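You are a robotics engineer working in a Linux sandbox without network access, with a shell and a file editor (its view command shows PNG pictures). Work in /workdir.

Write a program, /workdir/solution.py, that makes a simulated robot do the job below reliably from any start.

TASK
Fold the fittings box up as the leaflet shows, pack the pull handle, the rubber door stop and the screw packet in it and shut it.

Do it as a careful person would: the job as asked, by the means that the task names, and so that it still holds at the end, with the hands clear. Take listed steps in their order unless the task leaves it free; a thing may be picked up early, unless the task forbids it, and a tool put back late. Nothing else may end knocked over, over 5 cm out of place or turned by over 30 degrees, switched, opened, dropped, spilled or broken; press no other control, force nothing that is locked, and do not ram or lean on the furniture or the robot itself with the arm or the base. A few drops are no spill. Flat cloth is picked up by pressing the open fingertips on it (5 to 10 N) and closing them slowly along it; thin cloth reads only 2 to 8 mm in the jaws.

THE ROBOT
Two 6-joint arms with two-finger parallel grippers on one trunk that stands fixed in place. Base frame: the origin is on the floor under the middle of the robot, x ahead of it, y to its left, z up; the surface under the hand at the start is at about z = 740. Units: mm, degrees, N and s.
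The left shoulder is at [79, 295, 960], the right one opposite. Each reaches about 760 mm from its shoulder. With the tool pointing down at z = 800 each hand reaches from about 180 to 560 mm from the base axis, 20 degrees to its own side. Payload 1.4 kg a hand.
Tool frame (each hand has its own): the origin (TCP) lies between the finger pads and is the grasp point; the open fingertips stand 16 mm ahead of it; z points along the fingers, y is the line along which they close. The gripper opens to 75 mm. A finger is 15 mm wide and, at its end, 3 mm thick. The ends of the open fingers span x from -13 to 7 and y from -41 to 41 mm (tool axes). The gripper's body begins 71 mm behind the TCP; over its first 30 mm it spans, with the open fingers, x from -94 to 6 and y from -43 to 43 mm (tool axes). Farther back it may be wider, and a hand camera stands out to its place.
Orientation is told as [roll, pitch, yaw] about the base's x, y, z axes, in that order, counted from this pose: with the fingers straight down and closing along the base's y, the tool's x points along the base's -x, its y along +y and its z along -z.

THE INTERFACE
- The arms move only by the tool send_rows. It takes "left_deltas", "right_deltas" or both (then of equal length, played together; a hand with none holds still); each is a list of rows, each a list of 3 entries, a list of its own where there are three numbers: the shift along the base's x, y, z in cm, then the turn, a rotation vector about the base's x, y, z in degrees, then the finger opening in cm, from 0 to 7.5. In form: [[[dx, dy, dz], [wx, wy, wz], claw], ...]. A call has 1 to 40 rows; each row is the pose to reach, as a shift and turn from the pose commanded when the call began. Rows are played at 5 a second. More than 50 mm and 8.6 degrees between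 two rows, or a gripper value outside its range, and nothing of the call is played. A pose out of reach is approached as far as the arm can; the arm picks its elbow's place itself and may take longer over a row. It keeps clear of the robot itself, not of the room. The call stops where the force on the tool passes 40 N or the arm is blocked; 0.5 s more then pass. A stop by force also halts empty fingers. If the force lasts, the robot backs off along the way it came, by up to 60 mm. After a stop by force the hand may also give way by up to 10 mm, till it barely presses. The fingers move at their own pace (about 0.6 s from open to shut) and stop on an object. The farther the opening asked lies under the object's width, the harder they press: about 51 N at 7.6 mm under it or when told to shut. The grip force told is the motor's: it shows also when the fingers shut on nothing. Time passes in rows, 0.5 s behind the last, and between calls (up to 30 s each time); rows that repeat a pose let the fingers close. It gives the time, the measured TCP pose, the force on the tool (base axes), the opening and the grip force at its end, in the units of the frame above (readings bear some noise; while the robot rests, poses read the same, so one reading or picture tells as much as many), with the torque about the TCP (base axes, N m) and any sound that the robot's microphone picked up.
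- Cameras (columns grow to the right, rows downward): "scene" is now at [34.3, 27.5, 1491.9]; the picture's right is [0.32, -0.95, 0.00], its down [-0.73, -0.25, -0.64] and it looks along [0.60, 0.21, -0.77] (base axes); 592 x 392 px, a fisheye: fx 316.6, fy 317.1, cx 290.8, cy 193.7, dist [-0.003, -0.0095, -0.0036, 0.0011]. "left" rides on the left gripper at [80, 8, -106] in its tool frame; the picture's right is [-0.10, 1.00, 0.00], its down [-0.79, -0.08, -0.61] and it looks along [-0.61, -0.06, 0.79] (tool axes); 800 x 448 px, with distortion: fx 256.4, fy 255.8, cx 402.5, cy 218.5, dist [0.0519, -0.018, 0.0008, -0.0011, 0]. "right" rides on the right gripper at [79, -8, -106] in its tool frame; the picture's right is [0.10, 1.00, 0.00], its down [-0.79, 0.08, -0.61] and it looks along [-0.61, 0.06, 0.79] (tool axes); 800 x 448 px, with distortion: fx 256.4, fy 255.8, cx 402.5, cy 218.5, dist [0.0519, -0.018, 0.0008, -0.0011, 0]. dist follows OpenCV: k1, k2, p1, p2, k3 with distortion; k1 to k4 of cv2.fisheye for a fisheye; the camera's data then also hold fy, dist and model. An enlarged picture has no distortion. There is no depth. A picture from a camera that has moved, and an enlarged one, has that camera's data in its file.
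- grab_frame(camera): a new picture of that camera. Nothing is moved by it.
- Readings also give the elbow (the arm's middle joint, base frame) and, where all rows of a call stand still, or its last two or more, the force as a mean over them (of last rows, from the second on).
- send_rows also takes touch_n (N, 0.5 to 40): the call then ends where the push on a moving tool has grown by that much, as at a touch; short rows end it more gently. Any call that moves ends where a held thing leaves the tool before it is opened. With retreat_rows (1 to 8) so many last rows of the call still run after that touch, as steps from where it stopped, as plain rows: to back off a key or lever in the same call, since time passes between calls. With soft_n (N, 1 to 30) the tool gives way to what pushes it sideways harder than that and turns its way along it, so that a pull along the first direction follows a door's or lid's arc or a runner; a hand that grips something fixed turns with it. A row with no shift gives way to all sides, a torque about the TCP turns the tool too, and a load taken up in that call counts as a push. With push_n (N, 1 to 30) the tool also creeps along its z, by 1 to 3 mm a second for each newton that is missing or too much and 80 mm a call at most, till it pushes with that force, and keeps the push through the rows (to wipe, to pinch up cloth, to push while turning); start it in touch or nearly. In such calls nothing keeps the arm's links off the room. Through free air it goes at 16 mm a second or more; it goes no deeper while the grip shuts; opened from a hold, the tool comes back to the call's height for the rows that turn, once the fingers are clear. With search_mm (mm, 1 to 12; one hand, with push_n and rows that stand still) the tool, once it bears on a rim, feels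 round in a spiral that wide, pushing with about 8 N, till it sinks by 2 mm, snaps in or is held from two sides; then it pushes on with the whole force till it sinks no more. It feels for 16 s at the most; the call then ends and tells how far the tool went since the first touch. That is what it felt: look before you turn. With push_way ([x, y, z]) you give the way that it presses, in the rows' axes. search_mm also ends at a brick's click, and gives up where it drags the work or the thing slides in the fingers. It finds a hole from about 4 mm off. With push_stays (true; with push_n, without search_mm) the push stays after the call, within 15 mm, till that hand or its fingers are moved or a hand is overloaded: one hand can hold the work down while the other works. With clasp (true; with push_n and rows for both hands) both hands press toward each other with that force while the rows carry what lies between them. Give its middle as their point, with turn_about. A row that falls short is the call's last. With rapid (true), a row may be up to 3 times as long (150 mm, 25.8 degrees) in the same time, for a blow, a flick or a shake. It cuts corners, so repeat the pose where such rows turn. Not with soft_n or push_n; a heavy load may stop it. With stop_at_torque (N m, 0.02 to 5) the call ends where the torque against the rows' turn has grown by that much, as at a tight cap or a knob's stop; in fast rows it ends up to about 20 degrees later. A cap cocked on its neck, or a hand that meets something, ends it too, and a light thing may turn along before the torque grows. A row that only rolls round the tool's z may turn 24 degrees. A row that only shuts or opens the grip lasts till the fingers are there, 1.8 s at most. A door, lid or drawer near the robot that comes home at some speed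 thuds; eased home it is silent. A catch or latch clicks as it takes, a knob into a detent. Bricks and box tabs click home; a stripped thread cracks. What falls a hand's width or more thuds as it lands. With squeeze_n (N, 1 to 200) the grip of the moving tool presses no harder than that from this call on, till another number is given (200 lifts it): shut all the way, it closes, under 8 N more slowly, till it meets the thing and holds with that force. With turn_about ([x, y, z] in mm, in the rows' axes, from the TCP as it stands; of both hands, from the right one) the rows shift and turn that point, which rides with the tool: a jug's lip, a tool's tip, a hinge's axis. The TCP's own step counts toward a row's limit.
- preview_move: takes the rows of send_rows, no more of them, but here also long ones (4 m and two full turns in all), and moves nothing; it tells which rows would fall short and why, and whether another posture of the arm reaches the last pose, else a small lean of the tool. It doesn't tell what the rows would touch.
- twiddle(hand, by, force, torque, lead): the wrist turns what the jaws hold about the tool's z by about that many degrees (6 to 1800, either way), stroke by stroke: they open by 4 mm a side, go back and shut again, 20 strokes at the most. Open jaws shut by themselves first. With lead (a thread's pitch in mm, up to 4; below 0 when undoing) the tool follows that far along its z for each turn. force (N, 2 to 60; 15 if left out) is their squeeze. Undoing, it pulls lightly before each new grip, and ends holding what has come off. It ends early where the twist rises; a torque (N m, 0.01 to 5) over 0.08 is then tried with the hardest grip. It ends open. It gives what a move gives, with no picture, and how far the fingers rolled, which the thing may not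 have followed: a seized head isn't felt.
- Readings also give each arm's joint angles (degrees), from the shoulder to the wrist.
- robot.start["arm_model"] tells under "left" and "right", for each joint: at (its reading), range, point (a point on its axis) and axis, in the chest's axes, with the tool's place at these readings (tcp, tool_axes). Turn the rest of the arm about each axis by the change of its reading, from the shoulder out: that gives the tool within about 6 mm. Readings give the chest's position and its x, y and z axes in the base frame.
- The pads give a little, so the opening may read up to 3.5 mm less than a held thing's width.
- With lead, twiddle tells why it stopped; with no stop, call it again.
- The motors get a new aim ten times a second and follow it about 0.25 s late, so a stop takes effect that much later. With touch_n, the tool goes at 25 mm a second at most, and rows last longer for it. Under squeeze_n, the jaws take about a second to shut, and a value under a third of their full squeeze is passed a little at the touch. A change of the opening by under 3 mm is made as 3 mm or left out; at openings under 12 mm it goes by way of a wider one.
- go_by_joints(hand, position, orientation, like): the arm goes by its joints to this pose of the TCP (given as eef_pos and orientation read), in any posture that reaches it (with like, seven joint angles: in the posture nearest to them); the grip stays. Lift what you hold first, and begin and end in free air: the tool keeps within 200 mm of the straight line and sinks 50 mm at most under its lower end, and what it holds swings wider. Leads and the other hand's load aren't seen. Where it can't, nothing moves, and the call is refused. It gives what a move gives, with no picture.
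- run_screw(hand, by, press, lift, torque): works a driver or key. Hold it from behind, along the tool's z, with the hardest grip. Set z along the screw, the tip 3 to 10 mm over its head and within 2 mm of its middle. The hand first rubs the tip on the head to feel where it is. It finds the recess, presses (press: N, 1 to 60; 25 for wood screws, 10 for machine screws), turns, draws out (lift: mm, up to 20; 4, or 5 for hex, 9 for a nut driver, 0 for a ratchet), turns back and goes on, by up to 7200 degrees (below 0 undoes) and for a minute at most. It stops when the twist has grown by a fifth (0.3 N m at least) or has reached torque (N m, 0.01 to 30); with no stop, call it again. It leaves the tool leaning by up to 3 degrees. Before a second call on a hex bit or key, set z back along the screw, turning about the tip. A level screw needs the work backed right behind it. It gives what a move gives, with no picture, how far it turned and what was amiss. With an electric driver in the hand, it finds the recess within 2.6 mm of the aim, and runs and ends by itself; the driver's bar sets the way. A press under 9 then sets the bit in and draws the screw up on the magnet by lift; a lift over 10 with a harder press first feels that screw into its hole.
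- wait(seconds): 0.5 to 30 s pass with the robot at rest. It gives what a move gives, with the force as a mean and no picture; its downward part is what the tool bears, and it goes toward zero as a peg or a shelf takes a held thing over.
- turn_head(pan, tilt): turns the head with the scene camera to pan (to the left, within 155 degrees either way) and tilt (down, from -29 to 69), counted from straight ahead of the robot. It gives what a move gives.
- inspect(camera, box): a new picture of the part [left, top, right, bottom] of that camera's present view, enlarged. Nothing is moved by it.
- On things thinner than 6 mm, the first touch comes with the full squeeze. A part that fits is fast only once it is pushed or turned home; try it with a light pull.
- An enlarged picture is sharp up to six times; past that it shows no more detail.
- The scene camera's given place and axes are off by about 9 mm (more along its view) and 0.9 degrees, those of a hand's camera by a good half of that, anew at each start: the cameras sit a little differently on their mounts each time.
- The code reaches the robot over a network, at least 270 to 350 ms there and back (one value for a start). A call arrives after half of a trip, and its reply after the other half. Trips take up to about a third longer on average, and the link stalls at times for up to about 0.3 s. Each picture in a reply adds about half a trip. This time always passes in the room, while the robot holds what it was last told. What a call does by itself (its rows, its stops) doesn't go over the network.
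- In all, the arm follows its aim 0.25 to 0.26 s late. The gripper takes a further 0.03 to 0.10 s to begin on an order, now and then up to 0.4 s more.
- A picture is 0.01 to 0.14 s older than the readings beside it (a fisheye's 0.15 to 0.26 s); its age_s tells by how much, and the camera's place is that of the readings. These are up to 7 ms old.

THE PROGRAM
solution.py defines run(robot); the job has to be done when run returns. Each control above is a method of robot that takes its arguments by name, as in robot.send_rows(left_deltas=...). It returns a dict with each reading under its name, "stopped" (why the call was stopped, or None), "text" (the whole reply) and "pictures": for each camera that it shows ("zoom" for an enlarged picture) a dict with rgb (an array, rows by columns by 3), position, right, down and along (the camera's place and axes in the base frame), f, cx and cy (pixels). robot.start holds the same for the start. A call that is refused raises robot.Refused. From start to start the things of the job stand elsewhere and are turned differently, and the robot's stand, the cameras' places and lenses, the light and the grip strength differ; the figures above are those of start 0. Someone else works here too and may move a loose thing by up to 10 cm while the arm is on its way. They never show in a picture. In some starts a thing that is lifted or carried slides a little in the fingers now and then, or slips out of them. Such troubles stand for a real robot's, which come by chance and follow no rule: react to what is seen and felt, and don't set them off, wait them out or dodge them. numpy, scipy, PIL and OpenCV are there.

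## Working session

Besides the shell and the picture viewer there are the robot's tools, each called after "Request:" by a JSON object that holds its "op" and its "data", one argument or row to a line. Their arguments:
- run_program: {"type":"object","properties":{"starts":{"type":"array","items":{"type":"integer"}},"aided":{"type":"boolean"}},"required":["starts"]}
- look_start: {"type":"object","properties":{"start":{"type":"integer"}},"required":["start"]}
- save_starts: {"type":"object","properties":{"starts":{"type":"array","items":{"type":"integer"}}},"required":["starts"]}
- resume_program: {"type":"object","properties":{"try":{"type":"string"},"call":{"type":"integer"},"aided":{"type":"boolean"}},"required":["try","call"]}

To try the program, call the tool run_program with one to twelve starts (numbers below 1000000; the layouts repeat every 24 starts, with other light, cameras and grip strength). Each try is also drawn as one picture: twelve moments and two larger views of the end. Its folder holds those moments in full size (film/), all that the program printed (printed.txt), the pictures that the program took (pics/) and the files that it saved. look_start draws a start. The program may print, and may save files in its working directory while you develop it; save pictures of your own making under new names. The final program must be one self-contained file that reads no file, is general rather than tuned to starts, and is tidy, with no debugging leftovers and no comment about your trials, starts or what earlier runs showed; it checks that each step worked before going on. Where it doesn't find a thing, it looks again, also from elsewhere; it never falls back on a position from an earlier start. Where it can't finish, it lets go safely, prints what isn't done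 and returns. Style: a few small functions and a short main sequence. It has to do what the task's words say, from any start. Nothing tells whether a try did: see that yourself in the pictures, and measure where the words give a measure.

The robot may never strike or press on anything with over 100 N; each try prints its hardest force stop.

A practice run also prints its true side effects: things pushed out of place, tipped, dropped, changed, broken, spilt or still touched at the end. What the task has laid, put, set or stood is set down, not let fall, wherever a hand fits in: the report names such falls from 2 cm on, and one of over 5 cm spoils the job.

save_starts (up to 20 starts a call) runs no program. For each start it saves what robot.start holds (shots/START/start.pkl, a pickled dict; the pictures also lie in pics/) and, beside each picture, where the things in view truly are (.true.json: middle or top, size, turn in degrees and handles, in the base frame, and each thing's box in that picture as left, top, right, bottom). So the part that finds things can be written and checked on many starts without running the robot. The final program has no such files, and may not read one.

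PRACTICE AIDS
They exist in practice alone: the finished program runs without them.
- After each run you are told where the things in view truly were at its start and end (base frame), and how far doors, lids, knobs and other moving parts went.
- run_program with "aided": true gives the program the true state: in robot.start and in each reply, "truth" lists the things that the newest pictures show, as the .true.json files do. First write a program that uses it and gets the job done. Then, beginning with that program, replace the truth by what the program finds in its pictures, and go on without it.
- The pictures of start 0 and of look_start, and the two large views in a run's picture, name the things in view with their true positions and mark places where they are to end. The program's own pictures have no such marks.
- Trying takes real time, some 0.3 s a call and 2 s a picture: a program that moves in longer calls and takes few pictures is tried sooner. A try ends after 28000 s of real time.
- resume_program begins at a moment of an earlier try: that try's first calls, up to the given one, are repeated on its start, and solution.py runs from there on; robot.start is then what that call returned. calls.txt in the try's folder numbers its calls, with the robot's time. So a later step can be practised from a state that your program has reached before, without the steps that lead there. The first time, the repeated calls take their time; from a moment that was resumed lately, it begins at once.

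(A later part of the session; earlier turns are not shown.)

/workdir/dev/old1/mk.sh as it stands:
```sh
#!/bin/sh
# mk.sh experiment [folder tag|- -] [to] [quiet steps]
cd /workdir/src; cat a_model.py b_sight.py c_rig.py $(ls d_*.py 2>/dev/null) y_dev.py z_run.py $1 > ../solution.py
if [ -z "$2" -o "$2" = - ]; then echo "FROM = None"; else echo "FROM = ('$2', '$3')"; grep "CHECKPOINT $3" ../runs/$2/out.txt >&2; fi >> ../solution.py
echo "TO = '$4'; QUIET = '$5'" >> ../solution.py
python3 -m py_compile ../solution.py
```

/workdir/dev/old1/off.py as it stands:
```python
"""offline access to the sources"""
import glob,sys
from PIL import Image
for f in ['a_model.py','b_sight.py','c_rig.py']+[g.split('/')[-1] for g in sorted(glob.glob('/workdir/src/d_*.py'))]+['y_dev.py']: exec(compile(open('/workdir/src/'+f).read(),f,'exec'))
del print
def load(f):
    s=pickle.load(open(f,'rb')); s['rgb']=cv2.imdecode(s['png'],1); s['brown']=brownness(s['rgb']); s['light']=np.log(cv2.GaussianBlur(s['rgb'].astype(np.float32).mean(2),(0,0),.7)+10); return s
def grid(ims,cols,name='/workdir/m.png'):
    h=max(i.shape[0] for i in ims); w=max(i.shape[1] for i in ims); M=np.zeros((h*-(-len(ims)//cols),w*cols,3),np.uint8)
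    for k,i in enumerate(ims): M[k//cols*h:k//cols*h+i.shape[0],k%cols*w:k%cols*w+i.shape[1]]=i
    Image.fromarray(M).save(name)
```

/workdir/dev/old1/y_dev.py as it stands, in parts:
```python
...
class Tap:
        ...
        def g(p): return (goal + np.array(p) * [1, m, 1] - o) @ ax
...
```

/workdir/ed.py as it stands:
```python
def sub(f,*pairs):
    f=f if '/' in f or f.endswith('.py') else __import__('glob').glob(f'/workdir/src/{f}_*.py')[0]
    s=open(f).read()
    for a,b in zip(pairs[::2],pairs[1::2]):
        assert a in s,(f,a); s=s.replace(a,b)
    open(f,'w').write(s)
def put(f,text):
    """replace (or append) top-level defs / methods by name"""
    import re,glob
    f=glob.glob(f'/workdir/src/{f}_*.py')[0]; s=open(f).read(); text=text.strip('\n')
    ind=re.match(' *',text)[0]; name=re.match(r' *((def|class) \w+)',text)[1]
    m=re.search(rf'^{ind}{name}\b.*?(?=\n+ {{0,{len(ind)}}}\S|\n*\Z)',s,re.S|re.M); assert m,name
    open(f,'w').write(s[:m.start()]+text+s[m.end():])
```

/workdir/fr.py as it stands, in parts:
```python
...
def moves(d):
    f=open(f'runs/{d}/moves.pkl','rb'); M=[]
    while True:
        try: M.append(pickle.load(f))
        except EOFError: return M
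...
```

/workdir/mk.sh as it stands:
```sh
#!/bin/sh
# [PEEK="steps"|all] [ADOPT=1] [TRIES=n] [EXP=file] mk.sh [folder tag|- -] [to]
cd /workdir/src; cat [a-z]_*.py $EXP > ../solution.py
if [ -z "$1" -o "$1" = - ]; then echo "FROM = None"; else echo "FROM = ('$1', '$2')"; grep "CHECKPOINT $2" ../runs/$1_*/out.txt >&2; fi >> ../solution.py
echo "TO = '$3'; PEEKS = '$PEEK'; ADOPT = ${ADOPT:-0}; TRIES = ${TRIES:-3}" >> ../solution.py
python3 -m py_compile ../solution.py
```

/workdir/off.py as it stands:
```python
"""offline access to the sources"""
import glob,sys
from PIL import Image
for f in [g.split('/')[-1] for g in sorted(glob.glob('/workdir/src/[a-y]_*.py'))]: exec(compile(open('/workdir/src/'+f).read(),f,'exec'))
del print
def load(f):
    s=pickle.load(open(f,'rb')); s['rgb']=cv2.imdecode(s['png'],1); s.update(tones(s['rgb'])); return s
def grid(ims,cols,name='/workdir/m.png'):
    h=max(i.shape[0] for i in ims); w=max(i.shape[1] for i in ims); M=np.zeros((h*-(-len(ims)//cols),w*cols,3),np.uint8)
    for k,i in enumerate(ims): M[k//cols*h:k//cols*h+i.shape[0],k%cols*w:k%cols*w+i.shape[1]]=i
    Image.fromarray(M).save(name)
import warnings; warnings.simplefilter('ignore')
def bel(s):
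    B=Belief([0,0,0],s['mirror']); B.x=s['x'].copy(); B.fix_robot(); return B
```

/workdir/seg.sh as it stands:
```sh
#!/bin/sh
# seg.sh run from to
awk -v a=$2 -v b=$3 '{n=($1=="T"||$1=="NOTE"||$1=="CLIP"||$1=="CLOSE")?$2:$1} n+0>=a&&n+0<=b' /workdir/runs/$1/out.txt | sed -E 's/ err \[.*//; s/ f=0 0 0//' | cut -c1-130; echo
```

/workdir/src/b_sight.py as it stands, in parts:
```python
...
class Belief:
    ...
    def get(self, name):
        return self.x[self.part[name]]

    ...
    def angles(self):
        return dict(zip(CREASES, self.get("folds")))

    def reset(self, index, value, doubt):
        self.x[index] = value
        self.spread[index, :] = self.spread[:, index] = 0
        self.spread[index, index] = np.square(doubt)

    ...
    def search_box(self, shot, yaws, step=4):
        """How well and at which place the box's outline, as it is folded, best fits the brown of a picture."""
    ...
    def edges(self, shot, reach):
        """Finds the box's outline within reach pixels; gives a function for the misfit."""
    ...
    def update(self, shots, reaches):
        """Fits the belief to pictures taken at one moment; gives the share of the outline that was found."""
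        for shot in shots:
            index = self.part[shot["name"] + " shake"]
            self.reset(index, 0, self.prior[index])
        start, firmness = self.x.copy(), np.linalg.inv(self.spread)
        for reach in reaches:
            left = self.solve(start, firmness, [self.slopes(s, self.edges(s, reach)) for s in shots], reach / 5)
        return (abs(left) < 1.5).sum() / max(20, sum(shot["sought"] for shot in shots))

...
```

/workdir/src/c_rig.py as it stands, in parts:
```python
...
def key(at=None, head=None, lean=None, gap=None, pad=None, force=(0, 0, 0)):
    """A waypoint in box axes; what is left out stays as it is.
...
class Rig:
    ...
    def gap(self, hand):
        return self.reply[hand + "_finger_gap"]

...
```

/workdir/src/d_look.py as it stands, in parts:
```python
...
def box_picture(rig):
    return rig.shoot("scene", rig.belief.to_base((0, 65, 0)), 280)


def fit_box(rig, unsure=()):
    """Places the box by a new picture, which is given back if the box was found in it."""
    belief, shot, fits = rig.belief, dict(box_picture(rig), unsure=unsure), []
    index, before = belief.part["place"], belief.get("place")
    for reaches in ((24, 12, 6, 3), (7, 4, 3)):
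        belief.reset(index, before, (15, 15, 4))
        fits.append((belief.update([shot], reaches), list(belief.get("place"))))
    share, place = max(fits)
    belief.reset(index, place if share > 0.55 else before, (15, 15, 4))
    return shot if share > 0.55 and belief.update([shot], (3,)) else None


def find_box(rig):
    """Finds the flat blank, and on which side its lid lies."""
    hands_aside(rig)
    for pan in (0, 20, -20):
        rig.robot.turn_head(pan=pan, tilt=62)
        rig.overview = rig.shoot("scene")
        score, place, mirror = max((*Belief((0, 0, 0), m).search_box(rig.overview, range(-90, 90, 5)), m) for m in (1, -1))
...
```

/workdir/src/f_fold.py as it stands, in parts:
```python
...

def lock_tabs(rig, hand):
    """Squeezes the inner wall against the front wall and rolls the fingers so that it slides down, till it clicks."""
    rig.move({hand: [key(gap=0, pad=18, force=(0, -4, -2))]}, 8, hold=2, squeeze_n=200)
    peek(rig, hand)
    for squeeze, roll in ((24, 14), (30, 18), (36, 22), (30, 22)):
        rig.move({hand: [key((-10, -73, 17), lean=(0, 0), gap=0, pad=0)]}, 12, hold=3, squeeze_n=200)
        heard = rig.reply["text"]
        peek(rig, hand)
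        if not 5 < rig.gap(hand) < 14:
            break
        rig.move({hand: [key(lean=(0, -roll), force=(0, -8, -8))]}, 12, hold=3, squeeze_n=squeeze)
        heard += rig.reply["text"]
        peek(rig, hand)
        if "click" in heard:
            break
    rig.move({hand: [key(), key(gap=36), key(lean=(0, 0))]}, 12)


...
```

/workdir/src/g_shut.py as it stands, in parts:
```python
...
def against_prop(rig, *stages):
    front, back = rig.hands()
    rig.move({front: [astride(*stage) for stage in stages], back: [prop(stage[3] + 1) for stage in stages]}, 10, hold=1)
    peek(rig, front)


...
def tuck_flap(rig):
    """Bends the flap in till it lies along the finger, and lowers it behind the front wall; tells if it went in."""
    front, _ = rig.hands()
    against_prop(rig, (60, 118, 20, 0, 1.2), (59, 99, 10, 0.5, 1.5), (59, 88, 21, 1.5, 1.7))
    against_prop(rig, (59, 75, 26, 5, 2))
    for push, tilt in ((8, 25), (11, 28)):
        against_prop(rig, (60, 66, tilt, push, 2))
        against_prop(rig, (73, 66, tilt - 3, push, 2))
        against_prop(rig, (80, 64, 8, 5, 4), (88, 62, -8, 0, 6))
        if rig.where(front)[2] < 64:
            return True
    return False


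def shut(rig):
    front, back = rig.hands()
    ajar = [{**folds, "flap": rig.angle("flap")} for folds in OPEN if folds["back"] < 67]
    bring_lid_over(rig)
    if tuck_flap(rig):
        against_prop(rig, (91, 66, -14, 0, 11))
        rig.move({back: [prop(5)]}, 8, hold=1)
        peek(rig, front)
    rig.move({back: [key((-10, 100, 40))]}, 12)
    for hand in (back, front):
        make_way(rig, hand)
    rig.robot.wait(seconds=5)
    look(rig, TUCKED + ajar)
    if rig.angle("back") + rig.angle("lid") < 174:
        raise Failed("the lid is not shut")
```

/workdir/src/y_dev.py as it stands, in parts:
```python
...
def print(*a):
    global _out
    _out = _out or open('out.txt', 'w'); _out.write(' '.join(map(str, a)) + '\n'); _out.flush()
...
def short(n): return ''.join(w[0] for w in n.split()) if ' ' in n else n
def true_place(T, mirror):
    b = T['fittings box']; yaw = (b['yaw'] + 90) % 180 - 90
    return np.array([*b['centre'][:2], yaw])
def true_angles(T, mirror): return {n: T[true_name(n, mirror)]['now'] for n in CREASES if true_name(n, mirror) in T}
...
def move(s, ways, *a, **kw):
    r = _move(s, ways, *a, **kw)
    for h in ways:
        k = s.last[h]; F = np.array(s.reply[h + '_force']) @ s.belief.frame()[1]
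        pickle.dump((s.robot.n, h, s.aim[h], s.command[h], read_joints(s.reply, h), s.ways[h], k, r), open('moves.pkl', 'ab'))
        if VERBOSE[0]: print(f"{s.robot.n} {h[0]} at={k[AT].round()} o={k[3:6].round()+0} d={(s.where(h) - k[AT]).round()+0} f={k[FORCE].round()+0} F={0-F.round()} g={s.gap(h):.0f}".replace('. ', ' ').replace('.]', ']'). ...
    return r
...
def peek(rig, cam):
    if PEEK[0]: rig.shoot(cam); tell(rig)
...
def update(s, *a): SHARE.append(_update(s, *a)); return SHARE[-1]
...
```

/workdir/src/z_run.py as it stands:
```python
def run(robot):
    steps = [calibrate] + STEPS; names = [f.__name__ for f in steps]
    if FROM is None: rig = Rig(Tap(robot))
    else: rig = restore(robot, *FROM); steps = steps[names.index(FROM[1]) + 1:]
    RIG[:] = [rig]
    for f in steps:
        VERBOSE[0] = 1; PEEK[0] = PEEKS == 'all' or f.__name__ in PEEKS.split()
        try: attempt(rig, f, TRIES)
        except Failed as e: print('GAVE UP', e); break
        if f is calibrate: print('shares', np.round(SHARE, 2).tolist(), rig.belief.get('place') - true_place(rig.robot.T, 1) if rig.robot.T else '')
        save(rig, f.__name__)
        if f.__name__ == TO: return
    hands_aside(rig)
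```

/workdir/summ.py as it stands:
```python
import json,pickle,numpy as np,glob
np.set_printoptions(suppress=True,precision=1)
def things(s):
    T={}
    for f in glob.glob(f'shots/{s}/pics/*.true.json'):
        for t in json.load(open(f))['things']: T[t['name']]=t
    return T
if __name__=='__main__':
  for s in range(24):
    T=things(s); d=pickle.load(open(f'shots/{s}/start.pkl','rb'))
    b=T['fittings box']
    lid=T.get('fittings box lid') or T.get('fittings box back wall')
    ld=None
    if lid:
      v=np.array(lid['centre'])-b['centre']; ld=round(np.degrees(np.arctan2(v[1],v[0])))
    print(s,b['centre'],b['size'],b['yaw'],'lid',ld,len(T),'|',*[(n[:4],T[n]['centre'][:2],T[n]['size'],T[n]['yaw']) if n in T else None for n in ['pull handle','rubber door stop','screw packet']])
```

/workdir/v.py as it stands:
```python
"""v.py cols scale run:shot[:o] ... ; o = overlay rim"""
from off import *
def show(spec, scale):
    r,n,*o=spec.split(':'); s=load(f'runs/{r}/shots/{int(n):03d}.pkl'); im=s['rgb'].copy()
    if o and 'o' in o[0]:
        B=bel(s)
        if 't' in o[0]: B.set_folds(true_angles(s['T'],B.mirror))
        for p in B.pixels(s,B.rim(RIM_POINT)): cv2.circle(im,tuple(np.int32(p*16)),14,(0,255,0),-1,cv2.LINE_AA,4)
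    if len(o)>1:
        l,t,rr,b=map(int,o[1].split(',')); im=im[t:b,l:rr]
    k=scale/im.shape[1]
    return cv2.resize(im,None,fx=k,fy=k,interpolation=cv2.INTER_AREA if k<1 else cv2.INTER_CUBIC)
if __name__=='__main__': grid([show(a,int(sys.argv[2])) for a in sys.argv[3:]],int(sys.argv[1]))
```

View /workdir/m.png

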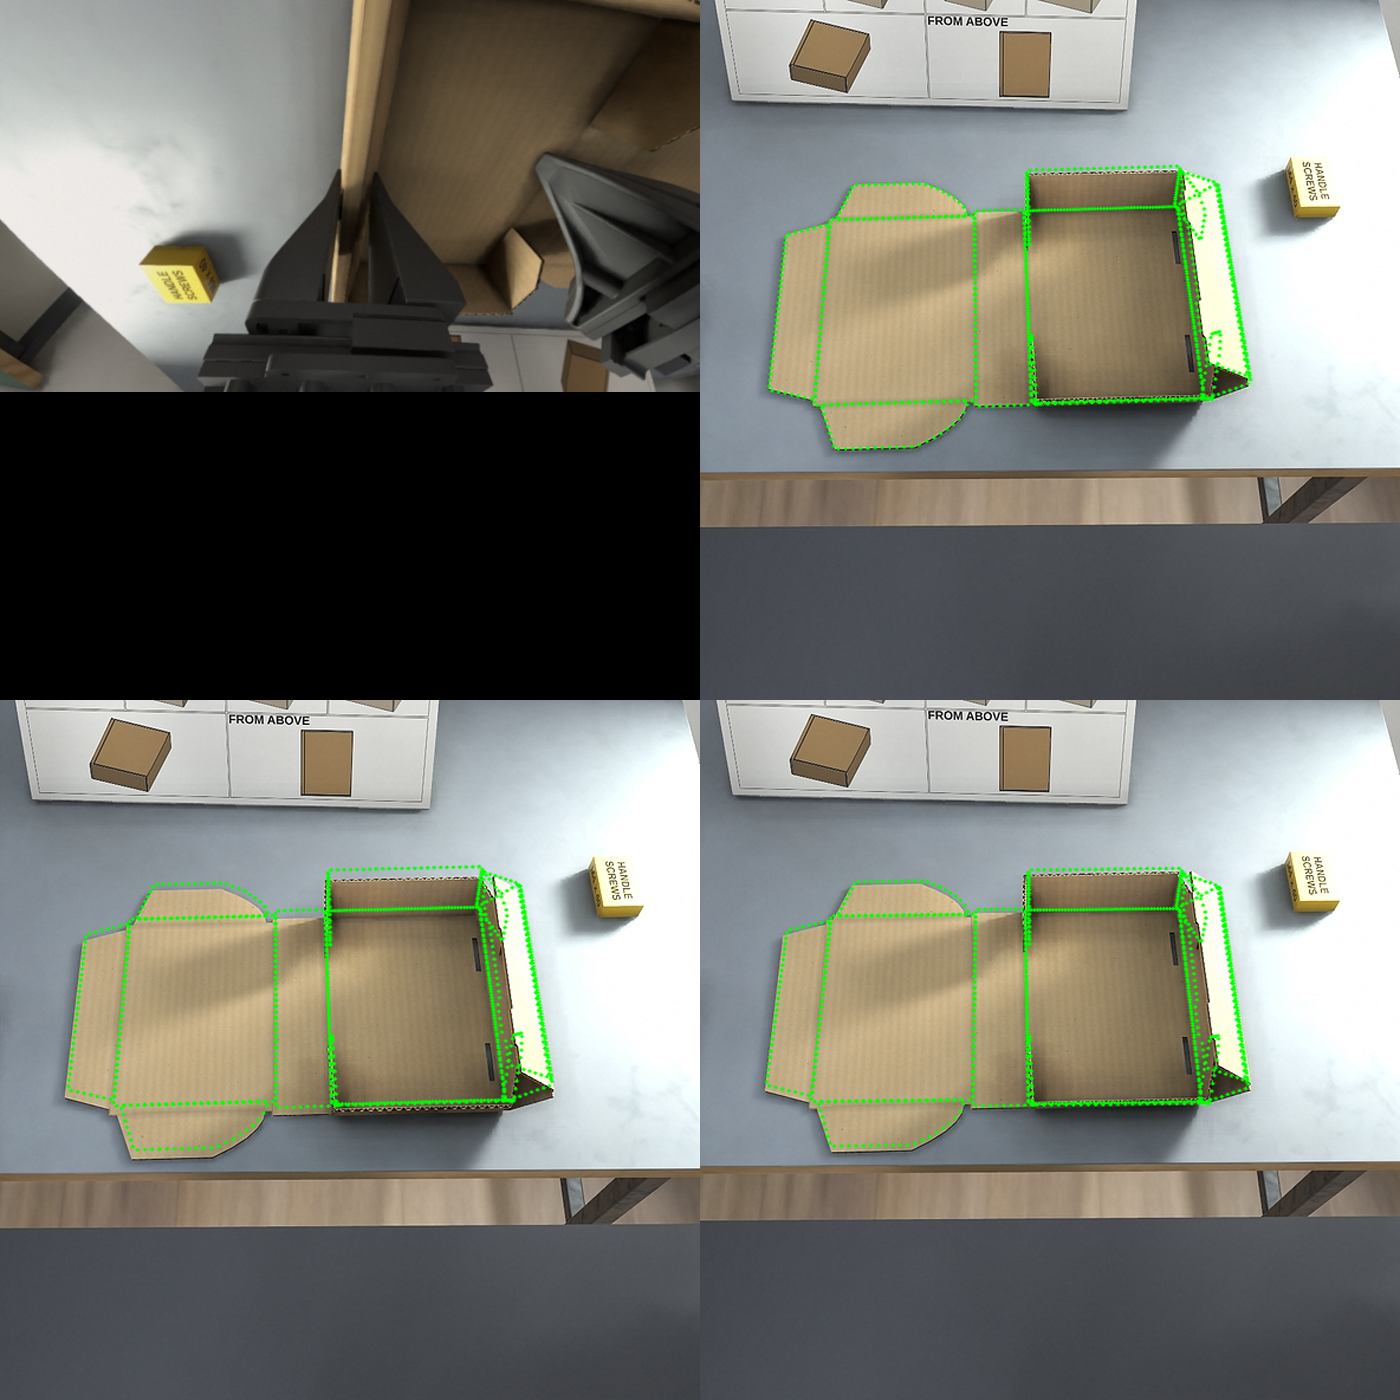

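```bash
cd /workdir; cat > q.py <<'EOF'
from off import *
ims=[]
for n in (195,200,202):
    s=load(f'runs/069_start9/shots/{n}.pkl'); print({k:(v['centre'],v.get('tilt')) for k,v in s['T'].items() if k in('fittings box','fittings box lid flap')},true_angles(s['T'],1).get('front'))
    for reaches in ((24,12,6,3),(7,4,3)):
        B=bel(s); B.brink=pickle.load(open('runs/069_start9/ck_fold_sides.pkl','rb'))[1]['brink']; B.reset(B.part['place'],B.get('place'),(15,15,4)); print(n,B.brink,B.update([s],reaches),s['sought'],B.get('place')-true_place(s['T'],1))
EOF
python3 q.py; grep -E "shares|err" runs/069_start9/out.txt | sed -E 's/.*(fit.*)/\1/' | tr '\n' ';'
```

```text
{'fittings box': ([397.0, -87.0, 742.0], 0)} None
195 244.0 0.8204334365325078 323 [ 9.9 -1.2 -0.1]
195 244.0 0.8111455108359134 323 [ 9.9 -1.2 -0.1]
{'fittings box': ([389.0, -85.0, 742.0], 0)} None
200 244.0 0.5 310 [10.3 -3.2  0. ]
200 244.0 0.4935483870967742 310 [10.4 -3.2  0. ]
{'fittings box': ([389.0, -85.0, 742.0], 0)} None
202 244.0 0.5 310 [10.1 -3.4 -0. ]
202 244.0 0.5064516129032258 310 [10.2 -3.4 -0. ]
shares [0.97, 0.96, 0.98, 0.96, 0.91, 0.82, 0.84, 0.88, 0.87, 0.97, 0.97, 0.97] [ 9.3 -2.  -0. ];fit 0.97 err [ 9.2 -2.1 -0.1];fit 0.97 err [ 9.2 -2.1 -0.1];fit 0.96 err [ 9.3 -2.1 -0.1];fit 0.97 err [ 8.8 -2.1 -0.7];fit 0.97 err [ 8.8 -1.5 -0.3];fit 0.97 err [ 8.7 -1.7 -0.8];fit 0.97 err [ 8.8 -1.8 -0.8];fit 0.88 err [ 9.  -1.6 -0.2];fit 0.95 err [ 7.8 -1.9 -0.5];fit 0.91 err [ 8.3 -1.9 -0.4];fit 0.92 err [ 8.3 -1.9 -0.4];fit 0.82 err [ 8.9 -1.9 -0.3];fit 0.64 err [10.2 -1.7 -0. ];fit 0.71 err [11.  -1.7  0.2];fit 0.66 err [10.5 -1.3 -0.1];fit 0.73 err [10.4 -1.4 -0.2];fit 0.92 err [ 9.5 -1.9 -0.4];fit 0.76 err [ 9.6 -1.7 -0.4];fit 0.81 err [ 9.4 -1.2 -0.6];fit 0.78 err [ 9.1 -1.1 -0.7];fit 0.88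 err [ 8.9 -1.8  0.2];fit 0.90 err [ 9.3 -1.1 -0. ];fit 0.98 err [10.9 -1.9  0.1];fit 0.81 err [ 9.9 -1.2 -0.1];
```

```bash
cd /workdir; cat > fitv.py <<'EOF'
"""fitv.py run:shot ... : shows which outline points fit (green) and not (red)"""
from off import *
import sys
ims=[]
for spec in sys.argv[1:]:
    r,n=spec.split(':'); s=load(f'runs/{r}/shots/{int(n):03d}.pkl'); B=bel(s)
    B.reset(B.part['place'],B.get('place'),(15,15,4)); print(spec,B.update([s],(24,12,6,3)),{short(k):round(v) for k,v in B.angles().items() if v},{short(k):v for k,v in true_angles(s['T'],B.mirror).items() if v})
    f=B.edges(s,4); c=dict(zip(f.__code__.co_freevars,[x.cell_contents for x in f.__closure__])); im=cv2.resize(s['rgb'],None,fx=1.3,fy=1.3)
    for p,e in zip(c['found'],f()): cv2.circle(im,tuple(np.int32(p*1.3)),2,(0,255,0) if abs(e)<1.5 else (255,0,0) if e>0 else (0,0,255),-1)
    lo,hi=np.int32(c['found'].min(0)*1.3-25).clip(0),np.int32(c['found'].max(0)*1.3+25); ims.append(im[lo[1]:hi[1],lo[0]:hi[0]])
grid(ims,2)
EOF
python3 fitv.py 069_start9:200 069_start9:$(grep "fit 0.64" runs/069_start9/out.txt | awk '{print $2}')
```

```text
069_start9:200 0.5202492211838006 {'front': 48, 'top': 70, 'inner': 30, 'fs': 72, 'ffe': 74, 'fbe': 90, 'ns': 68, 'nfe': 78, 'nbe': 88} {'top': 54.5, 'inner': 37.9, 'nfe': 75.4}
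069_start9:117 0.6652542372881356 {'fs': 76, 'ns': 68, 'nbe': 88} {'fs': 76.2, 'ffe': -0.3, 'fbe': -0.3, 'ns': 71.4, 'nfe': -0.5, 'nbe': 88.1}
```

View /workdir/m.png

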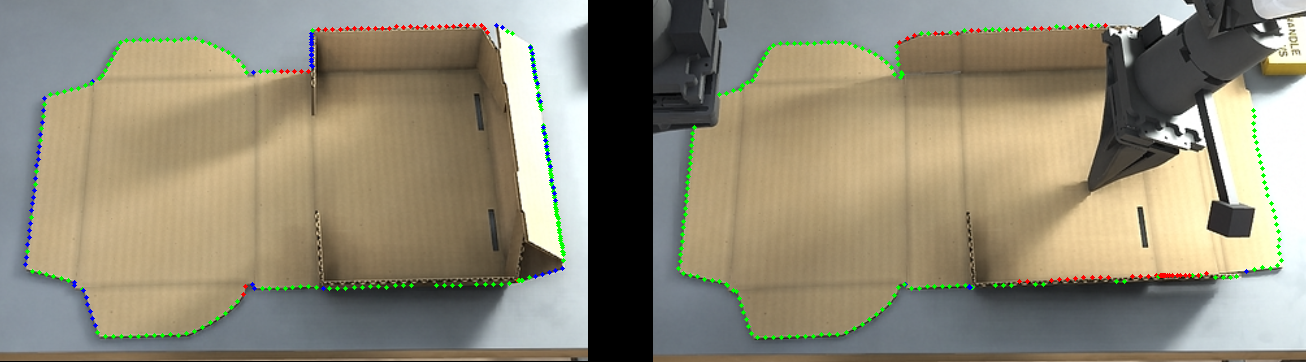

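```bash
cd /workdir; cat > e.py <<'EOF'
from ed import *
sub('b','(abs(left) < 1.5)','(abs(left) < 2.5)')
put('d','''
def fit_box(rig, unsure=()):
    """Places the box by a new picture, which is given back if the box was found in it."""
    belief, shot, fits = rig.belief, dict(box_picture(rig), unsure=unsure), []
    index, before = belief.part["place"], belief.get("place")

    def fit_from(start, reaches):
        belief.reset(index, start, (15, 15, 4))
        fits.append((belief.update([shot], reaches), list(belief.get("place"))))

    fit_from(before, (24, 12, 6, 3))
    fit_from(before, (7, 4, 3))
    if max(fits)[0] < 0.8:
        fit_from(belief.search_box(shot, before[2] + np.arange(-40, 41, 4))[1], (12, 6, 3))
    share, place = max(fits)
    belief.reset(index, place if share > 0.55 else before, (15, 15, 4))
    return shot if share > 0.55 and belief.update([shot], (3,)) else None
''')
put('f','''
def lock_tabs(rig, hand):
    """Squeezes the inner wall against the front wall; rolling the fingers lifts it over the floor or drives it down."""
    rig.move({hand: [key(gap=0, pad=18, force=(0, -4, -2))]}, 8, hold=2, squeeze_n=200)
    peek(rig, hand)
    for squeeze, roll in ((24, 14), (30, 18), (36, 22), (30, 22)):
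        lifting = [key((-10, -72, 19), lean=(0, roll), pad=0)] if rig.gap(hand) > 14 else []
        rig.move({hand: lifting + [key((-10, -73, 17), lean=(0, 0), pad=0)]}, 12, hold=3, squeeze_n=200)
        heard = rig.reply["text"]
        peek(rig, hand)
        if 5 < rig.gap(hand) < 14:
            rig.move({hand: [key(lean=(0, -roll), force=(0, -8, -8))]}, 12, hold=3, squeeze_n=squeeze)
            peek(rig, hand)
        if "click" in heard + rig.reply["text"]:
            break
    rig.move({hand: [key(), key(gap=36), key(lean=(0, 0))]}, 12)
''')
sub('g','''        against_prop(rig, (73, 66, tilt - 3, push, 2))
        against_prop(rig, (80, 64, 8, 5, 4), (88, 62, -8, 0, 6))''','''        against_prop(rig, (74, 66, 22, push, 2))
        against_prop(rig, (75, 72, 21, 0, 2), (77, 84, 17, -1, 2.5))
        against_prop(rig, (88, 86, -10, -1, 6))''','(91, 66, -14, 0, 11)','(91, 86, -14, 0, 10)')
EOF
python3 e.py; ./seg.sh 069_start10 262 288 | cut -c1-200; grep "NOTE 26[45]" runs/069_start10/out.txt; python3 - <<'EOF'
import pickle
f=open('/workdir/runs/069_start10/moves.pkl','rb')
while 1:
    m=pickle.load(f)
    if m[0] in (264,265,275,286): print(m[0],m[2].round(),m[3].round(),m[4].round())
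    if m[0]>290: break
EOF
ADOPT=0 PEEK="fold_front shut" TRIES=1 ./mk.sh 069 pack
```

```text
262 l at=-148 -320 86 o=124 -2 -15 d=-2 0 -2 F=-1 0 -1 g=75
NOTE 264 ["left hand out of reach, approached as far as the arm can: row 5 (row 5: the arm would meet the robot's body; short by 3
264 l at=-154 -343 9 o=124 -2 -15 d=-3 3 7 F=-1 -1 -2 g=69
CLIP 265 left [ 30.7  10.9 148.3  14.1 -13.1 -26.5]
NOTE 265 ["left hand out of reach, approached as far as the arm can: row 1 (row 1: the arm would meet the robot's body; short by 5
265 l at=-157 -340 16 o=124 -3 -15 d=2 -1 -1 F=0 -1 -2 g=51
267 l at=-148 -320 86 o=124 -2 -15 d=2 0 0 F=-1 1 3 g=0
268 l at=-119 -388 250 o=183 0 0 d=1 -1 0 F=3 -2 3 g=0
   T 269  | saw  fit 0.95
273 l at=-148 -320 86 o=124 -2 -15 d=-2 1 -1 F=0 -1 -3 g=75
NOTE 275 ["left hand out of reach, approached as far as the arm can: row 5 (row 5: the arm would meet the robot's body; short by 5
275 l at=-155 -343 9 o=124 -2 -15 d=-2 5 10 F=0 -1 -2 g=70
CLIP 276 left [ 30.6   9.5 148.9  14.5 -12.7 -26.4]
NOTE 276 ["left hand out of reach, approached as far as the arm can: row 1 (row 1: the arm would meet the robot's body; short by 4
276 l at=-157 -338 19 o=124 -2 -15 d=2 -1 -2 F=0 -1 -4 g=52
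278 l at=-148 -320 86 o=124 -2 -15 d=2 -1 0 F=0 1 3 g=0
279 l at=-118 -388 250 o=183 0 0 d=1 -1 1 F=3 -3 2 g=0
   T 280  | saw  fit 0.94
284 l at=-151 -334 82 o=243 0 0 d=-2 1 0 F=0 -2 -2 g=75
CLIP 286 left [ 24.    2.8 150.9  24.3  -0.7  85.2]
286 l at=-155 -340 1 o=243 0 0 d=3 -1 1 F=0 0 -3 g=69
CLIP 287 left [ 24.   12.3 153.4  14.7   0.5  84.8]
287 l at=-155 -340 1 o=243 0 0 d=4 -1 0 F=1 -1 -1 g=37
288 l at=-151 -334 82 o=243 0 0 d=1 0 0 F=1 1 4 g=36

NOTE 264 ["left hand out of reach, approached as far as the arm can: row 5 (row 5: the arm would meet the robot's body; short by 3.0 mm and 0.0 degrees)"]
NOTE 265 ["left hand out of reach, approached as far as the arm can: row 1 (row 1: the arm would meet the robot's body; short by 5.0 mm and 1.0 degrees)"]
264 [ 30.  10. 148.  15. -14. -27.] [ 30.  10. 148.  15. -14. -27.] [ 30.  10. 148.  15. -14. -27.]
265 [ 31.  10. 148.  14. -14. -27.] [ 31.  10. 148.  14. -14. -27.] [ 31.  10. 148.  14. -14. -27.]
275 [ 30.   9. 148.  16. -14. -27.] [ 30.   9. 148.  16. -14. -27.] [ 30.   9. 148.  16. -14. -27.]
286 [ 24.  11. 153.  14.   0.  84.] [ 24.  12. 153.  12.  -1.  85.] [ 23.  11. 152.  13.   0.  84.]../runs/069_start10/out.txt:CHECKPOINT pack 312 t=852
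../runs/069_start4/out.txt:CHECKPOINT pack 303 t=814
../runs/069_start7/out.txt:CHECKPOINT pack 306 t=836
```

Request:
{"op": "resume_program", "data": {
  "try": "069_start7",
  "call": 306,
  "aided": true
}}

```text
start 7: the program ran to its end; ended at 926 s after 33 calls; force stops 0; side effects: none; picture: runs/070_start7/film.png
truly, at the start (base frame, mm): fittings box middle [442.0, -135.0, 741.0], turned 19.0 degrees; pull handle middle [642.0, 202.0, 750.0], turned 2.0 degrees; fittings box inside top [441.0, -134.0, 743.0], turned 19.0 degrees; rubber door stop middle [462.0, 342.0, 750.0], turned -117.0 degrees; screw packet middle [674.0, -352.0, 750.0], turned -164.0 degrees; fittings box lid flap middle [348.0, 138.0, 741.0], turned to 0.0 degrees (shut 90.0, open 0.0); fittings box lid middle [378.0, 51.0, 741.0], turned to -0.0 degrees (shut 90.0, open 0.0); fittings box left lid wing middle [267.0, 16.0, 741.0], turned to 0.0 degrees (shut 90.0, open 0.0); fittings box right lid wing middle [486.0, 92.0, 741.0], turned to 0.0 degrees (shut 90.0, open 0.0); fittings box back wall middle [409.0, -40.0, 741.0], turned to -0.0 degrees (shut 90.0, open 0.0); fittings box left side middle [322.0, -176.0, 741.0], turned to 0.0 degrees (shut 90.0, open 0.0); fittings box left back ear middle [290.0, -81.0, 741.0], turned to 0.0 degrees (shut 90.0, open 0.0); fittings box left front ear middle [356.0, -273.0, 741.0], turned to -0.0 degrees (shut 90.0, open 0.0); fittings box right back ear middle [528.0, 1.0, 741.0], turned to 0.0 degrees (shut 90.0, open 0.0); fittings box front wall middle [475.0, -231.0, 741.0], turned to -0.0 degrees (shut 90.0, open 0.0); fittings box wall top middle [484.0, -258.0, 741.0], turned to -0.0 degrees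 (shut 90.0, open 0.0)
truly, at the end (base frame, mm): fittings box middle [397.0, -117.0, 741.0], turned 0.0 degrees; pull handle middle [397.0, -71.0, 753.0], turned 0.0 degrees; fittings box inside top [397.0, -116.0, 743.0], turned 0.0 degrees; rubber door stop middle [344.0, -128.0, 753.0], turned -117.0 degrees; screw packet middle [409.0, -140.0, 753.0], turned -180.0 degrees; hanger screw middle [470.0, 478.0, 762.0], turned 0.0 degrees; hanger screw middle [470.0, 453.0, 762.0], turned 0.0 degrees; hanger screw middle [470.0, 503.0, 762.0], turned 0.0 degrees; hub cap middle [400.0, 605.0, 745.0], turned 0.0 degrees; hanger screw middle [470.0, 528.0, 762.0], turned 0.0 degrees; screw block middle [470.0, 490.0, 750.0], turned -90.0 degrees; electric cross screwdriver middle [584.0, 470.0, 899.0], turned -90.0 degrees; way bar (green end pushed in: it drives in; red: o middle [579.0, 470.0, 848.0], slid to 5.0 (shut -5.0, open 5.0); fittings box left front ear middle [325.0, -191.0, 766.0], turned to 89.6 degrees (shut 90.0, open 0.0); fittings box wall top middle [397.0, -191.0, 791.0], turned to 88.5 degrees (shut 90.0, open 0.0); fittings box front wall middle [397.0, -194.0, 766.0], turned to 89.4 degrees (shut 90.0, open 0.0)
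truly, parts that move: fittings box lid flap turns from 90 (shut) to 0 (open) degrees: 0 at the start, 0 to 107.9 on the way, 84.9 at the end; fittings box lid turns from 90 (shut) to 0 (open) degrees: -0 at the start, -0.8 to 94.8 on the way, 94.8 at the end; fittings box left lid wing turns from 90 (shut) to 0 (open) degrees: 0 at the start, 0 to 168.5 on the way, 88.4 at the end; fittings box right lid wing turns from 90 (shut) to 0 (open) degrees: 0 at the start, 0 to 166.7 on the way, 87.9 at the end; fittings box back wall turns from 90 (shut) to 0 (open) degrees: -0 at the start, -0.4 to 90.5 on the way, 87.5 at the end; fittings box left side turns from 90 (shut) to 0 (open) degrees: 0 at the start, 0 to 142.2 on the way, 89.7 at the end; fittings box left back ear turns from 90 (shut) to 0 (open) degrees: 0 at the start, -16.1 to 163.6 on the way, 89.5 at the end; fittings box left front ear turns from 90 (shut) to 0 (open) degrees: -0 at the start, -16.1 to 137.7 on the way, 89.6 at the end
```

```bash
cd /workdir; ./seg.sh 070_start7 318 345
```

```text
318 r at=-10 2 98 o=180 0 -10 d=0 -2 -2 f=0 0 -2 F=-4 -3 0 g=74
318 l at=-10 80 38 o=180 0 -60 d=-2 -2 1 f=0 -2 0 F=4 -1 -2 g=0
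   T 319 flap=55 
320 r at=-10 14 91 o=180 0 -5 d=0 -1 -4 f=0 3 -4 F=-3 1 -1 g=74
320 l at=-10 80 38 o=180 0 -60 d=-2 -4 1 f=0 -6 -1 F=-3 -1 1 g=0
   T 321 back=87 lid=68 flap=79 
CLOSE 322 14
322 r at=-10 21 86 o=180 0 -5 d=1 4 -6 f=0 6 -6 F=5 9 -4 g=74
322 l at=-10 80 38 o=180 0 -60 d=-2 -4 0 f=0 -9 -2 F=-1 -5 1 g=0
   T 323 back=85 lid=71 flap=108 
324 r at=-10 14 71 o=180 0 6 d=-1 6 -3 f=0 7 -4 F=-5 2 -1 g=74
324 l at=-10 80 38 o=180 0 -60 d=-3 -4 1 f=0 -9 -2 F=-2 -4 1 g=0
   T 325 lid=81 
326 r at=-10 -5 72 o=180 0 4 d=-1 -5 -2 f=0 -2 -2 F=-4 -3 0 g=74
326 l at=-10 80 38 o=180 0 -60 d=-2 0 -1 F=-3 2 2 g=0
   T 327 flap=92 y=-117 
328 r at=-10 -9 56 o=180 0 -12 d=-1 -5 -6 f=0 -1 -6 F=3 1 -3 g=74
328 l at=-10 80 38 o=180 0 -60 d=-1 0 0 F=-2 2 2 g=0
   T 329 back=89 lid=94 flap=86 fbe=91 
330 r at=-10 -10 52 o=180 0 -13 d=0 -3 -3 f=0 0 -10 F=4 3 -8 g=74
330 l at=-10 80 38 o=180 0 -60 d=0 -1 1 f=0 -1 0 F=0 0 1 g=0
   T 331  
332 l at=-10 80 38 o=180 0 -60 d=-1 -3 1 f=0 -5 -1 F=2 -1 -1 g=0
   T 333  
334 l at=-10 100 40 o=180 0 -60 d=0 -1 1 F=-4 1 4 g=0
335 l at=0 335 115 o=180 0 0 d=0 0 2 F=3 0 1 g=0
336 r at=0 -205 115 o=180 0 0 d=0 -1 0 F=5 -1 0 g=74
   T 338  | saw back=85 lid=95 flap=88(85) fit 0.84
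339 l at=-146 588 250 o=180 0 0 d=0 0 0 F=3 2 2 g=0
339 r at=-147 -352 250 o=180 0 0 d=0 0 -1 F=2 -3 3 g=74
```

```bash
cd /workdir; sed -i 's/against_prop(rig, (75, 72, 21, 0, 2), (77, 84, 17, -1, 2.5))/against_prop(rig, (75, 72, 21, 0, 1.5), (76, 82, 17, 0, 1.5))/; s/(88, 86, -10, -1, 6)/(88, 84, -10, 0, 6)/; s/(91, 86, -14, 0, 10)/(91, 84, -14, 0, 10)/' src/g_shut.py; ./seg.sh 055_start18 26 75 | cut -c1-170; grep -E "found|PICK|near" runs/055_start18/out.txt | head -12; ls runs/055_start18/shots | head -30 | tr '\n' ' '; cat lay.py | head -30
```

```text
   T 26 x=418 y=125 yaw=-4 | saw  fit 0.97
30 l at=238 -363 62 o=191 49 9 d=1 0 1 F=7 -4 -1 g=75
NOTE 32 ['stopped in row 7 (left hand): the arm was blocked (hand on something outside); the commanded pose is now the measured on
32 l at=286 -358 6 o=191 49 9 d=16 -39 109 F=7 -3 0 g=68
NOTE 33 ['stopped in row 10 (left hand): the arm was blocked (hand on something outside); the commanded pose is now the measured o
34 l at=303 -396 115 o=189 56 1 d=-20 8 -56 F=-6 2 -3 g=0
35 l at=238 -363 62 o=191 49 9 d=-3 1 -5 F=-8 4 2 g=0
36 l at=235 -362 90 o=191 49 9 d=9 -4 15 F=-5 1 1 g=0
37 l at=-182 -334 250 o=176 0 0 d=0 -2 0 F=2 -2 3 g=0
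   T 38  | saw  fit 0.98
42 l at=238 -362 62 o=191 49 9 d=1 -1 3 F=6 -4 -2 g=75
NOTE 44 ['stopped in row 7 (left hand): the arm was blocked (hand on something outside); the commanded pose is now the measured on
44 l at=287 -358 6 o=191 49 9 d=39 -27 128 F=6 -2 0 g=69
NOTE 45 ['stopped in row 10 (left hand): the force on the tool passed its limit at 40 N (the readings are from after the stop); th
46 l at=327 -385 134 o=194 62 3 d=-14 5 -57 F=-3 1 0 g=39
47 l at=238 -362 62 o=191 49 9 d=3 -2 7 F=-7 3 1 g=12
48 l at=-36 -226 56 o=176 35 -2 d=-2 1 -1 F=0 0 -2 g=0
49 l at=-36 -226 85 o=176 35 -2 d=0 0 1 F=0 -1 3 g=0
50 l at=-182 -334 250 o=176 0 0 d=0 -3 1 F=2 -3 2 g=0
   T 51  | saw  fit 0.98
55 l at=238 -363 62 o=191 49 9 d=3 -1 3 F=7 -3 -2 g=75
57 l at=241 -364 90 o=191 49 9 d=2 -1 5 F=-1 0 3 g=75
58 l at=-182 -334 250 o=176 0 0 d=1 -3 0 F=3 -3 2 g=75
   T 59  | saw  fit 0.98
63 l at=238 -362 62 o=191 49 9 d=2 0 0 F=4 -2 -2 g=75
NOTE 65 ['stopped in row 7 (left hand): the force on the tool passed its limit at 40 N (the readings are from after the stop); the
65 l at=287 -358 6 o=191 49 9 d=17 -13 41 F=0 0 -5 g=69
67 l at=304 -371 47 o=191 54 7 d=-3 3 -8 F=9 -5 0 g=35
68 l at=238 -362 62 o=191 49 9 d=-1 1 3 F=-8 3 2 g=35
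69 l at=-36 -226 56 o=176 35 -2 d=-3 2 -1 F=1 0 -2 g=35
70 l at=-36 -226 1 o=176 35 -2 d=-8 2 6 F=9 -4 -24 g=35
NOTE 71 ['stopped in row 2 (left hand): the force on the tool passed its limit at 46 N (the readings are from after the stop); the
71 l at=-36 -226 1 o=176 35 -2 d=-6 0 1 F=2 -3 -7 g=51
73 l at=-36 -226 85 o=176 35 -2 d=0 -1 0 F=0 1 3 g=51
74 l at=-182 -334 250 o=176 0 0 d=1 -2 0 F=2 -2 1 g=51
   T 75  | saw  fit 0.98

   found 29 pull [519, 387, 81] 0.85/0.83 e13 rubb [717, 457, 0] 0.85/0.34 e7 scre [618, -104, 12] 0.91/0.29 e8
   near rubber 0.76 [7. 2. 4.]
PICK 35 rubber door stop None
   found 41
   near rubber 0.76 [8. 4. 4.]
PICK 47 rubber door stop cost 73 pitch 50 gap 12
   found 54
   near rubber 0.50 [8. 2. 4.]
PICK 56 rubber door stop None
   found 62
   near rubber 0.71 [8. 4. 4.]
PICK 68 rubber door stop cost 75 pitch 50 gap 35
003.pkl 004.pkl 007.pkl 008.pkl 010.pkl 011.pkl 013.pkl 014.pkl 016.pkl 017.pkl 019.pkl 020.pkl 022.pkl 023.pkl 025.pkl 026.pkl 027.pkl 028.pkl 029.pkl 031.pkl 038.pkl 039.pkl 040.pkl 041.pkl 043.pkl 051.pkl 052.pkl 053.pkl 054.pkl 056.pkl from off import *
from summ import things
ims=[]
xs=np.arange(900,50,-3.4); ys=np.arange(700,-700,-3.5)
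G=np.stack([*np.meshgrid(xs,ys,indexing='ij'),np.full((len(xs),len(ys)),740.)],-1)
for s in range(24):
    d=pickle.load(open(f'shots/{s}/start.pkl','rb')); c=d['pictures']['scene']
    p=project(c,G.reshape(-1,3)).reshape(*G.shape[:2],2).astype(np.float32)
    im=cv2.remap(c['rgb'],p,None,cv2.INTER_LINEAR); T=things(s)
    px=lambda x,y:(int((700-y)/3.5),int((900-x)/3.4))
    for n,col in (('pull handle',(0,0,255)),('rubber door stop',(255,0,0)),('screw packet',(0,200,0))):
        if n in T: cv2.circle(im,px(*T[n]['centre'][:2]),9,col,2)
    m=1 if abs(T['fittings box']['yaw'])<90 else -1
    cv2.rectangle(im,px(230,-271*m),px(530,220*m),(255,0,255),1)
    cv2.putText(im,str(s),(4,20),0,.7,(255,255,0),2); ims.append(im)
grid(ims,4)
```

```bash
cd /workdir; cat > q.py <<'EOF'
from off import *
from summ import things
for s in range(24):
    T=things(s); g=lambda n:[round(v) for v in T[n]['centre'][:2]] if n in T else None
    print(s,'H',g('pull handle'),round(T['pull handle']['yaw']%180) if 'pull handle' in T else '', 'S',g('rubber door stop'),'P',g('screw packet'),'drv',g('electric cross screwdriver'),'blk',g('screw block'))
T=things(18)
for n,t in T.items():
    if 'box' not in n: print(n[:30],t['centre'],t.get('size'))
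EOF
python3 q.py; python3 v.py 2 760 055_start18:28 055_start18:31
```

```text
0 H [533, 265] 146 S [571, 407] P [680, -237] drv None blk None
1 H [587, 306] 145 S [446, 262] P [679, -95] drv [584, 470] blk [470, 490]
2 H [246, 372] 102 S [517, 322] P [452, -214] drv [434, 570] blk None
3 H [515, 173] 90 S [348, 220] P [745, -393] drv [584, 470] blk [470, 490]
4 H [519, 348] 133 S [329, 322] P [448, -376] drv [484, 470] blk [370, 490]
5 H [651, 240] 128 S [505, 334] P [641, -370] drv None blk None
6 H [544, 216] 103 S [256, 159] P [472, -443] drv None blk None
7 H [642, 202] 2 S [462, 342] P [674, -352] drv None blk None
8 H [604, 216] 54 S [358, 370] P [543, -359] drv [534, 470] blk [420, 490]
9 H [314, 316] 60 S [454, 457] P [500, -251] drv None blk None
10 H [435, 369] 160 S [229, 414] P None drv None blk None
11 H [593, 356] 170 S [417, 352] P [410, -292] drv [434, 520] blk None
12 H [635, 328] 116 S [421, 350] P [433, -299] drv None blk None
13 H [513, 295] 158 S [498, 194] P [404, -429] drv None blk None
14 H [546, 355] 163 S [388, 324] P [551, -348] drv [484, 470] blk [370, 490]
15 H [428, 298] 9 S [400, 429] P [481, -260] drv None blk None
16 H [454, 377] 19 S [410, 481] P [599, -309] drv [484, 570] blk None
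17 H [502, 387] 173 S [602, 300] P None drv None blk None
18 H [531, 391] 80 S [724, 457] P [626, -102] drv None blk [420, 590]
19 H [494, 272] 106 S [229, 383] P [450, -324] drv None blk None
20 H [637, 175] 119 S [595, 321] P [636, -31] drv None blk None
21 H [398, 366] 140 S [573, 356] P [567, -317] drv None blk None
22 H [471, 269] 125 S [320, 283] P [300, -382] drv None blk None
23 H [337, 464] 37 S [631, 340] P [528, -202] drv None blk None
pull handle [531.0, 391.0, 750.0] [112.0, 16.0, 21.0]
rubber door stop [724.0, 457.0, 750.0] [38.0, 38.0, 21.0]
screw packet [626.0, -102.0, 750.0] [60.0, 40.0, 20.0]
hanger screw [420.0, 628.0, 762.0] [9.0, 9.0, 20.0]
screw block [420.0, 590.0, 750.0] [100.0, 40.0, 20.0]
```

View /workdir/m.png

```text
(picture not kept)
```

```bash
cd /workdir; python3 - <<'EOF'
import pickle,numpy as np
np.set_printoptions(suppress=True,precision=1)
f=open('/workdir/runs/055_start18/moves.pkl','rb')
while 1:
    m=pickle.load(f)
    if m[0] in (69,70,71): print(m[0],m[2],m[3],m[4],m[3]-m[4])
    if m[0]>72: break
EOF
sed -n 69,73p runs/055_start18/calls.txt | cut -c1-300; grep "NOTE 71" runs/055_start18/out.txt; grep -A1 "T 75" runs/055_start18/out.txt; grep -h "lean\|o=1[0-9]* [23][0-9] " runs/069_start{7,10}/out.txt | grep " 1 o=" | head
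```

```text
69 [ 10.2   7.3 144.   -8.9   4.8   8.4] [  9.8   8.3 144.9 -10.2   3.7   7.4] [ 10.1   7.1 144.2  -8.3   4.7   8.4] [-0.3  1.2  0.7 -2.  -1.  -0.9]
70 [ 10.6  20.6 147.  -25.2   4.8   8.8] [ 11.1  21.7 147.7 -26.5   4.4   9.8] [ 10.8  18.1 147.1 -21.2   5.1   8.6] [ 0.3  3.6  0.6 -5.2 -0.7  1.1]
71 [ 10.7  19.8 147.1 -23.2   5.2   8.8] [ 10.7  19.8 147.1 -23.2   5.2   8.8] [ 10.7  19.8 147.1 -23.2   5.2   8.8] [0. 0. 0. 0. 0. 0.]
69 171.1 s send_rows
70 173.4 s send_rows
71 174.7 s send_rows
72 176.7 s send_rows
73 177.8 s go_by_joints
NOTE 71 ['stopped in row 2 (left hand): the force on the tool passed its limit at 46 N (the readings are from after the stop); the commanded pose is now the measured one']
   T 75  | saw  fit 0.98 err [-10.3  -1.1  -0.1]
   found 78 rubb [380, 346, 0] 0.89/0.35 e10
36 l at=72 428 1 o=161 23 -8 d=-2 1 3 f=0 0 0 F=2 0 -10 g=16
37 l at=72 428 1 o=161 23 -8 d=0 0 0 f=0 0 0 F=0 -1 -2 g=32
50 r at=-91 -226 1 o=161 27 -9 d=2 0 3 f=0 0 0 F=2 0 -5 g=39
51 r at=-91 -226 1 o=161 27 -9 d=1 -1 0 f=0 0 0 F=0 -2 -6 g=55
36 r at=63 355 1 o=197 33 10 d=3 1 7 f=0 0 0 F=1 0 -5 g=59
37 r at=63 355 1 o=197 33 10 d=2 1 3 f=0 0 0 F=1 3 -6 g=75
```

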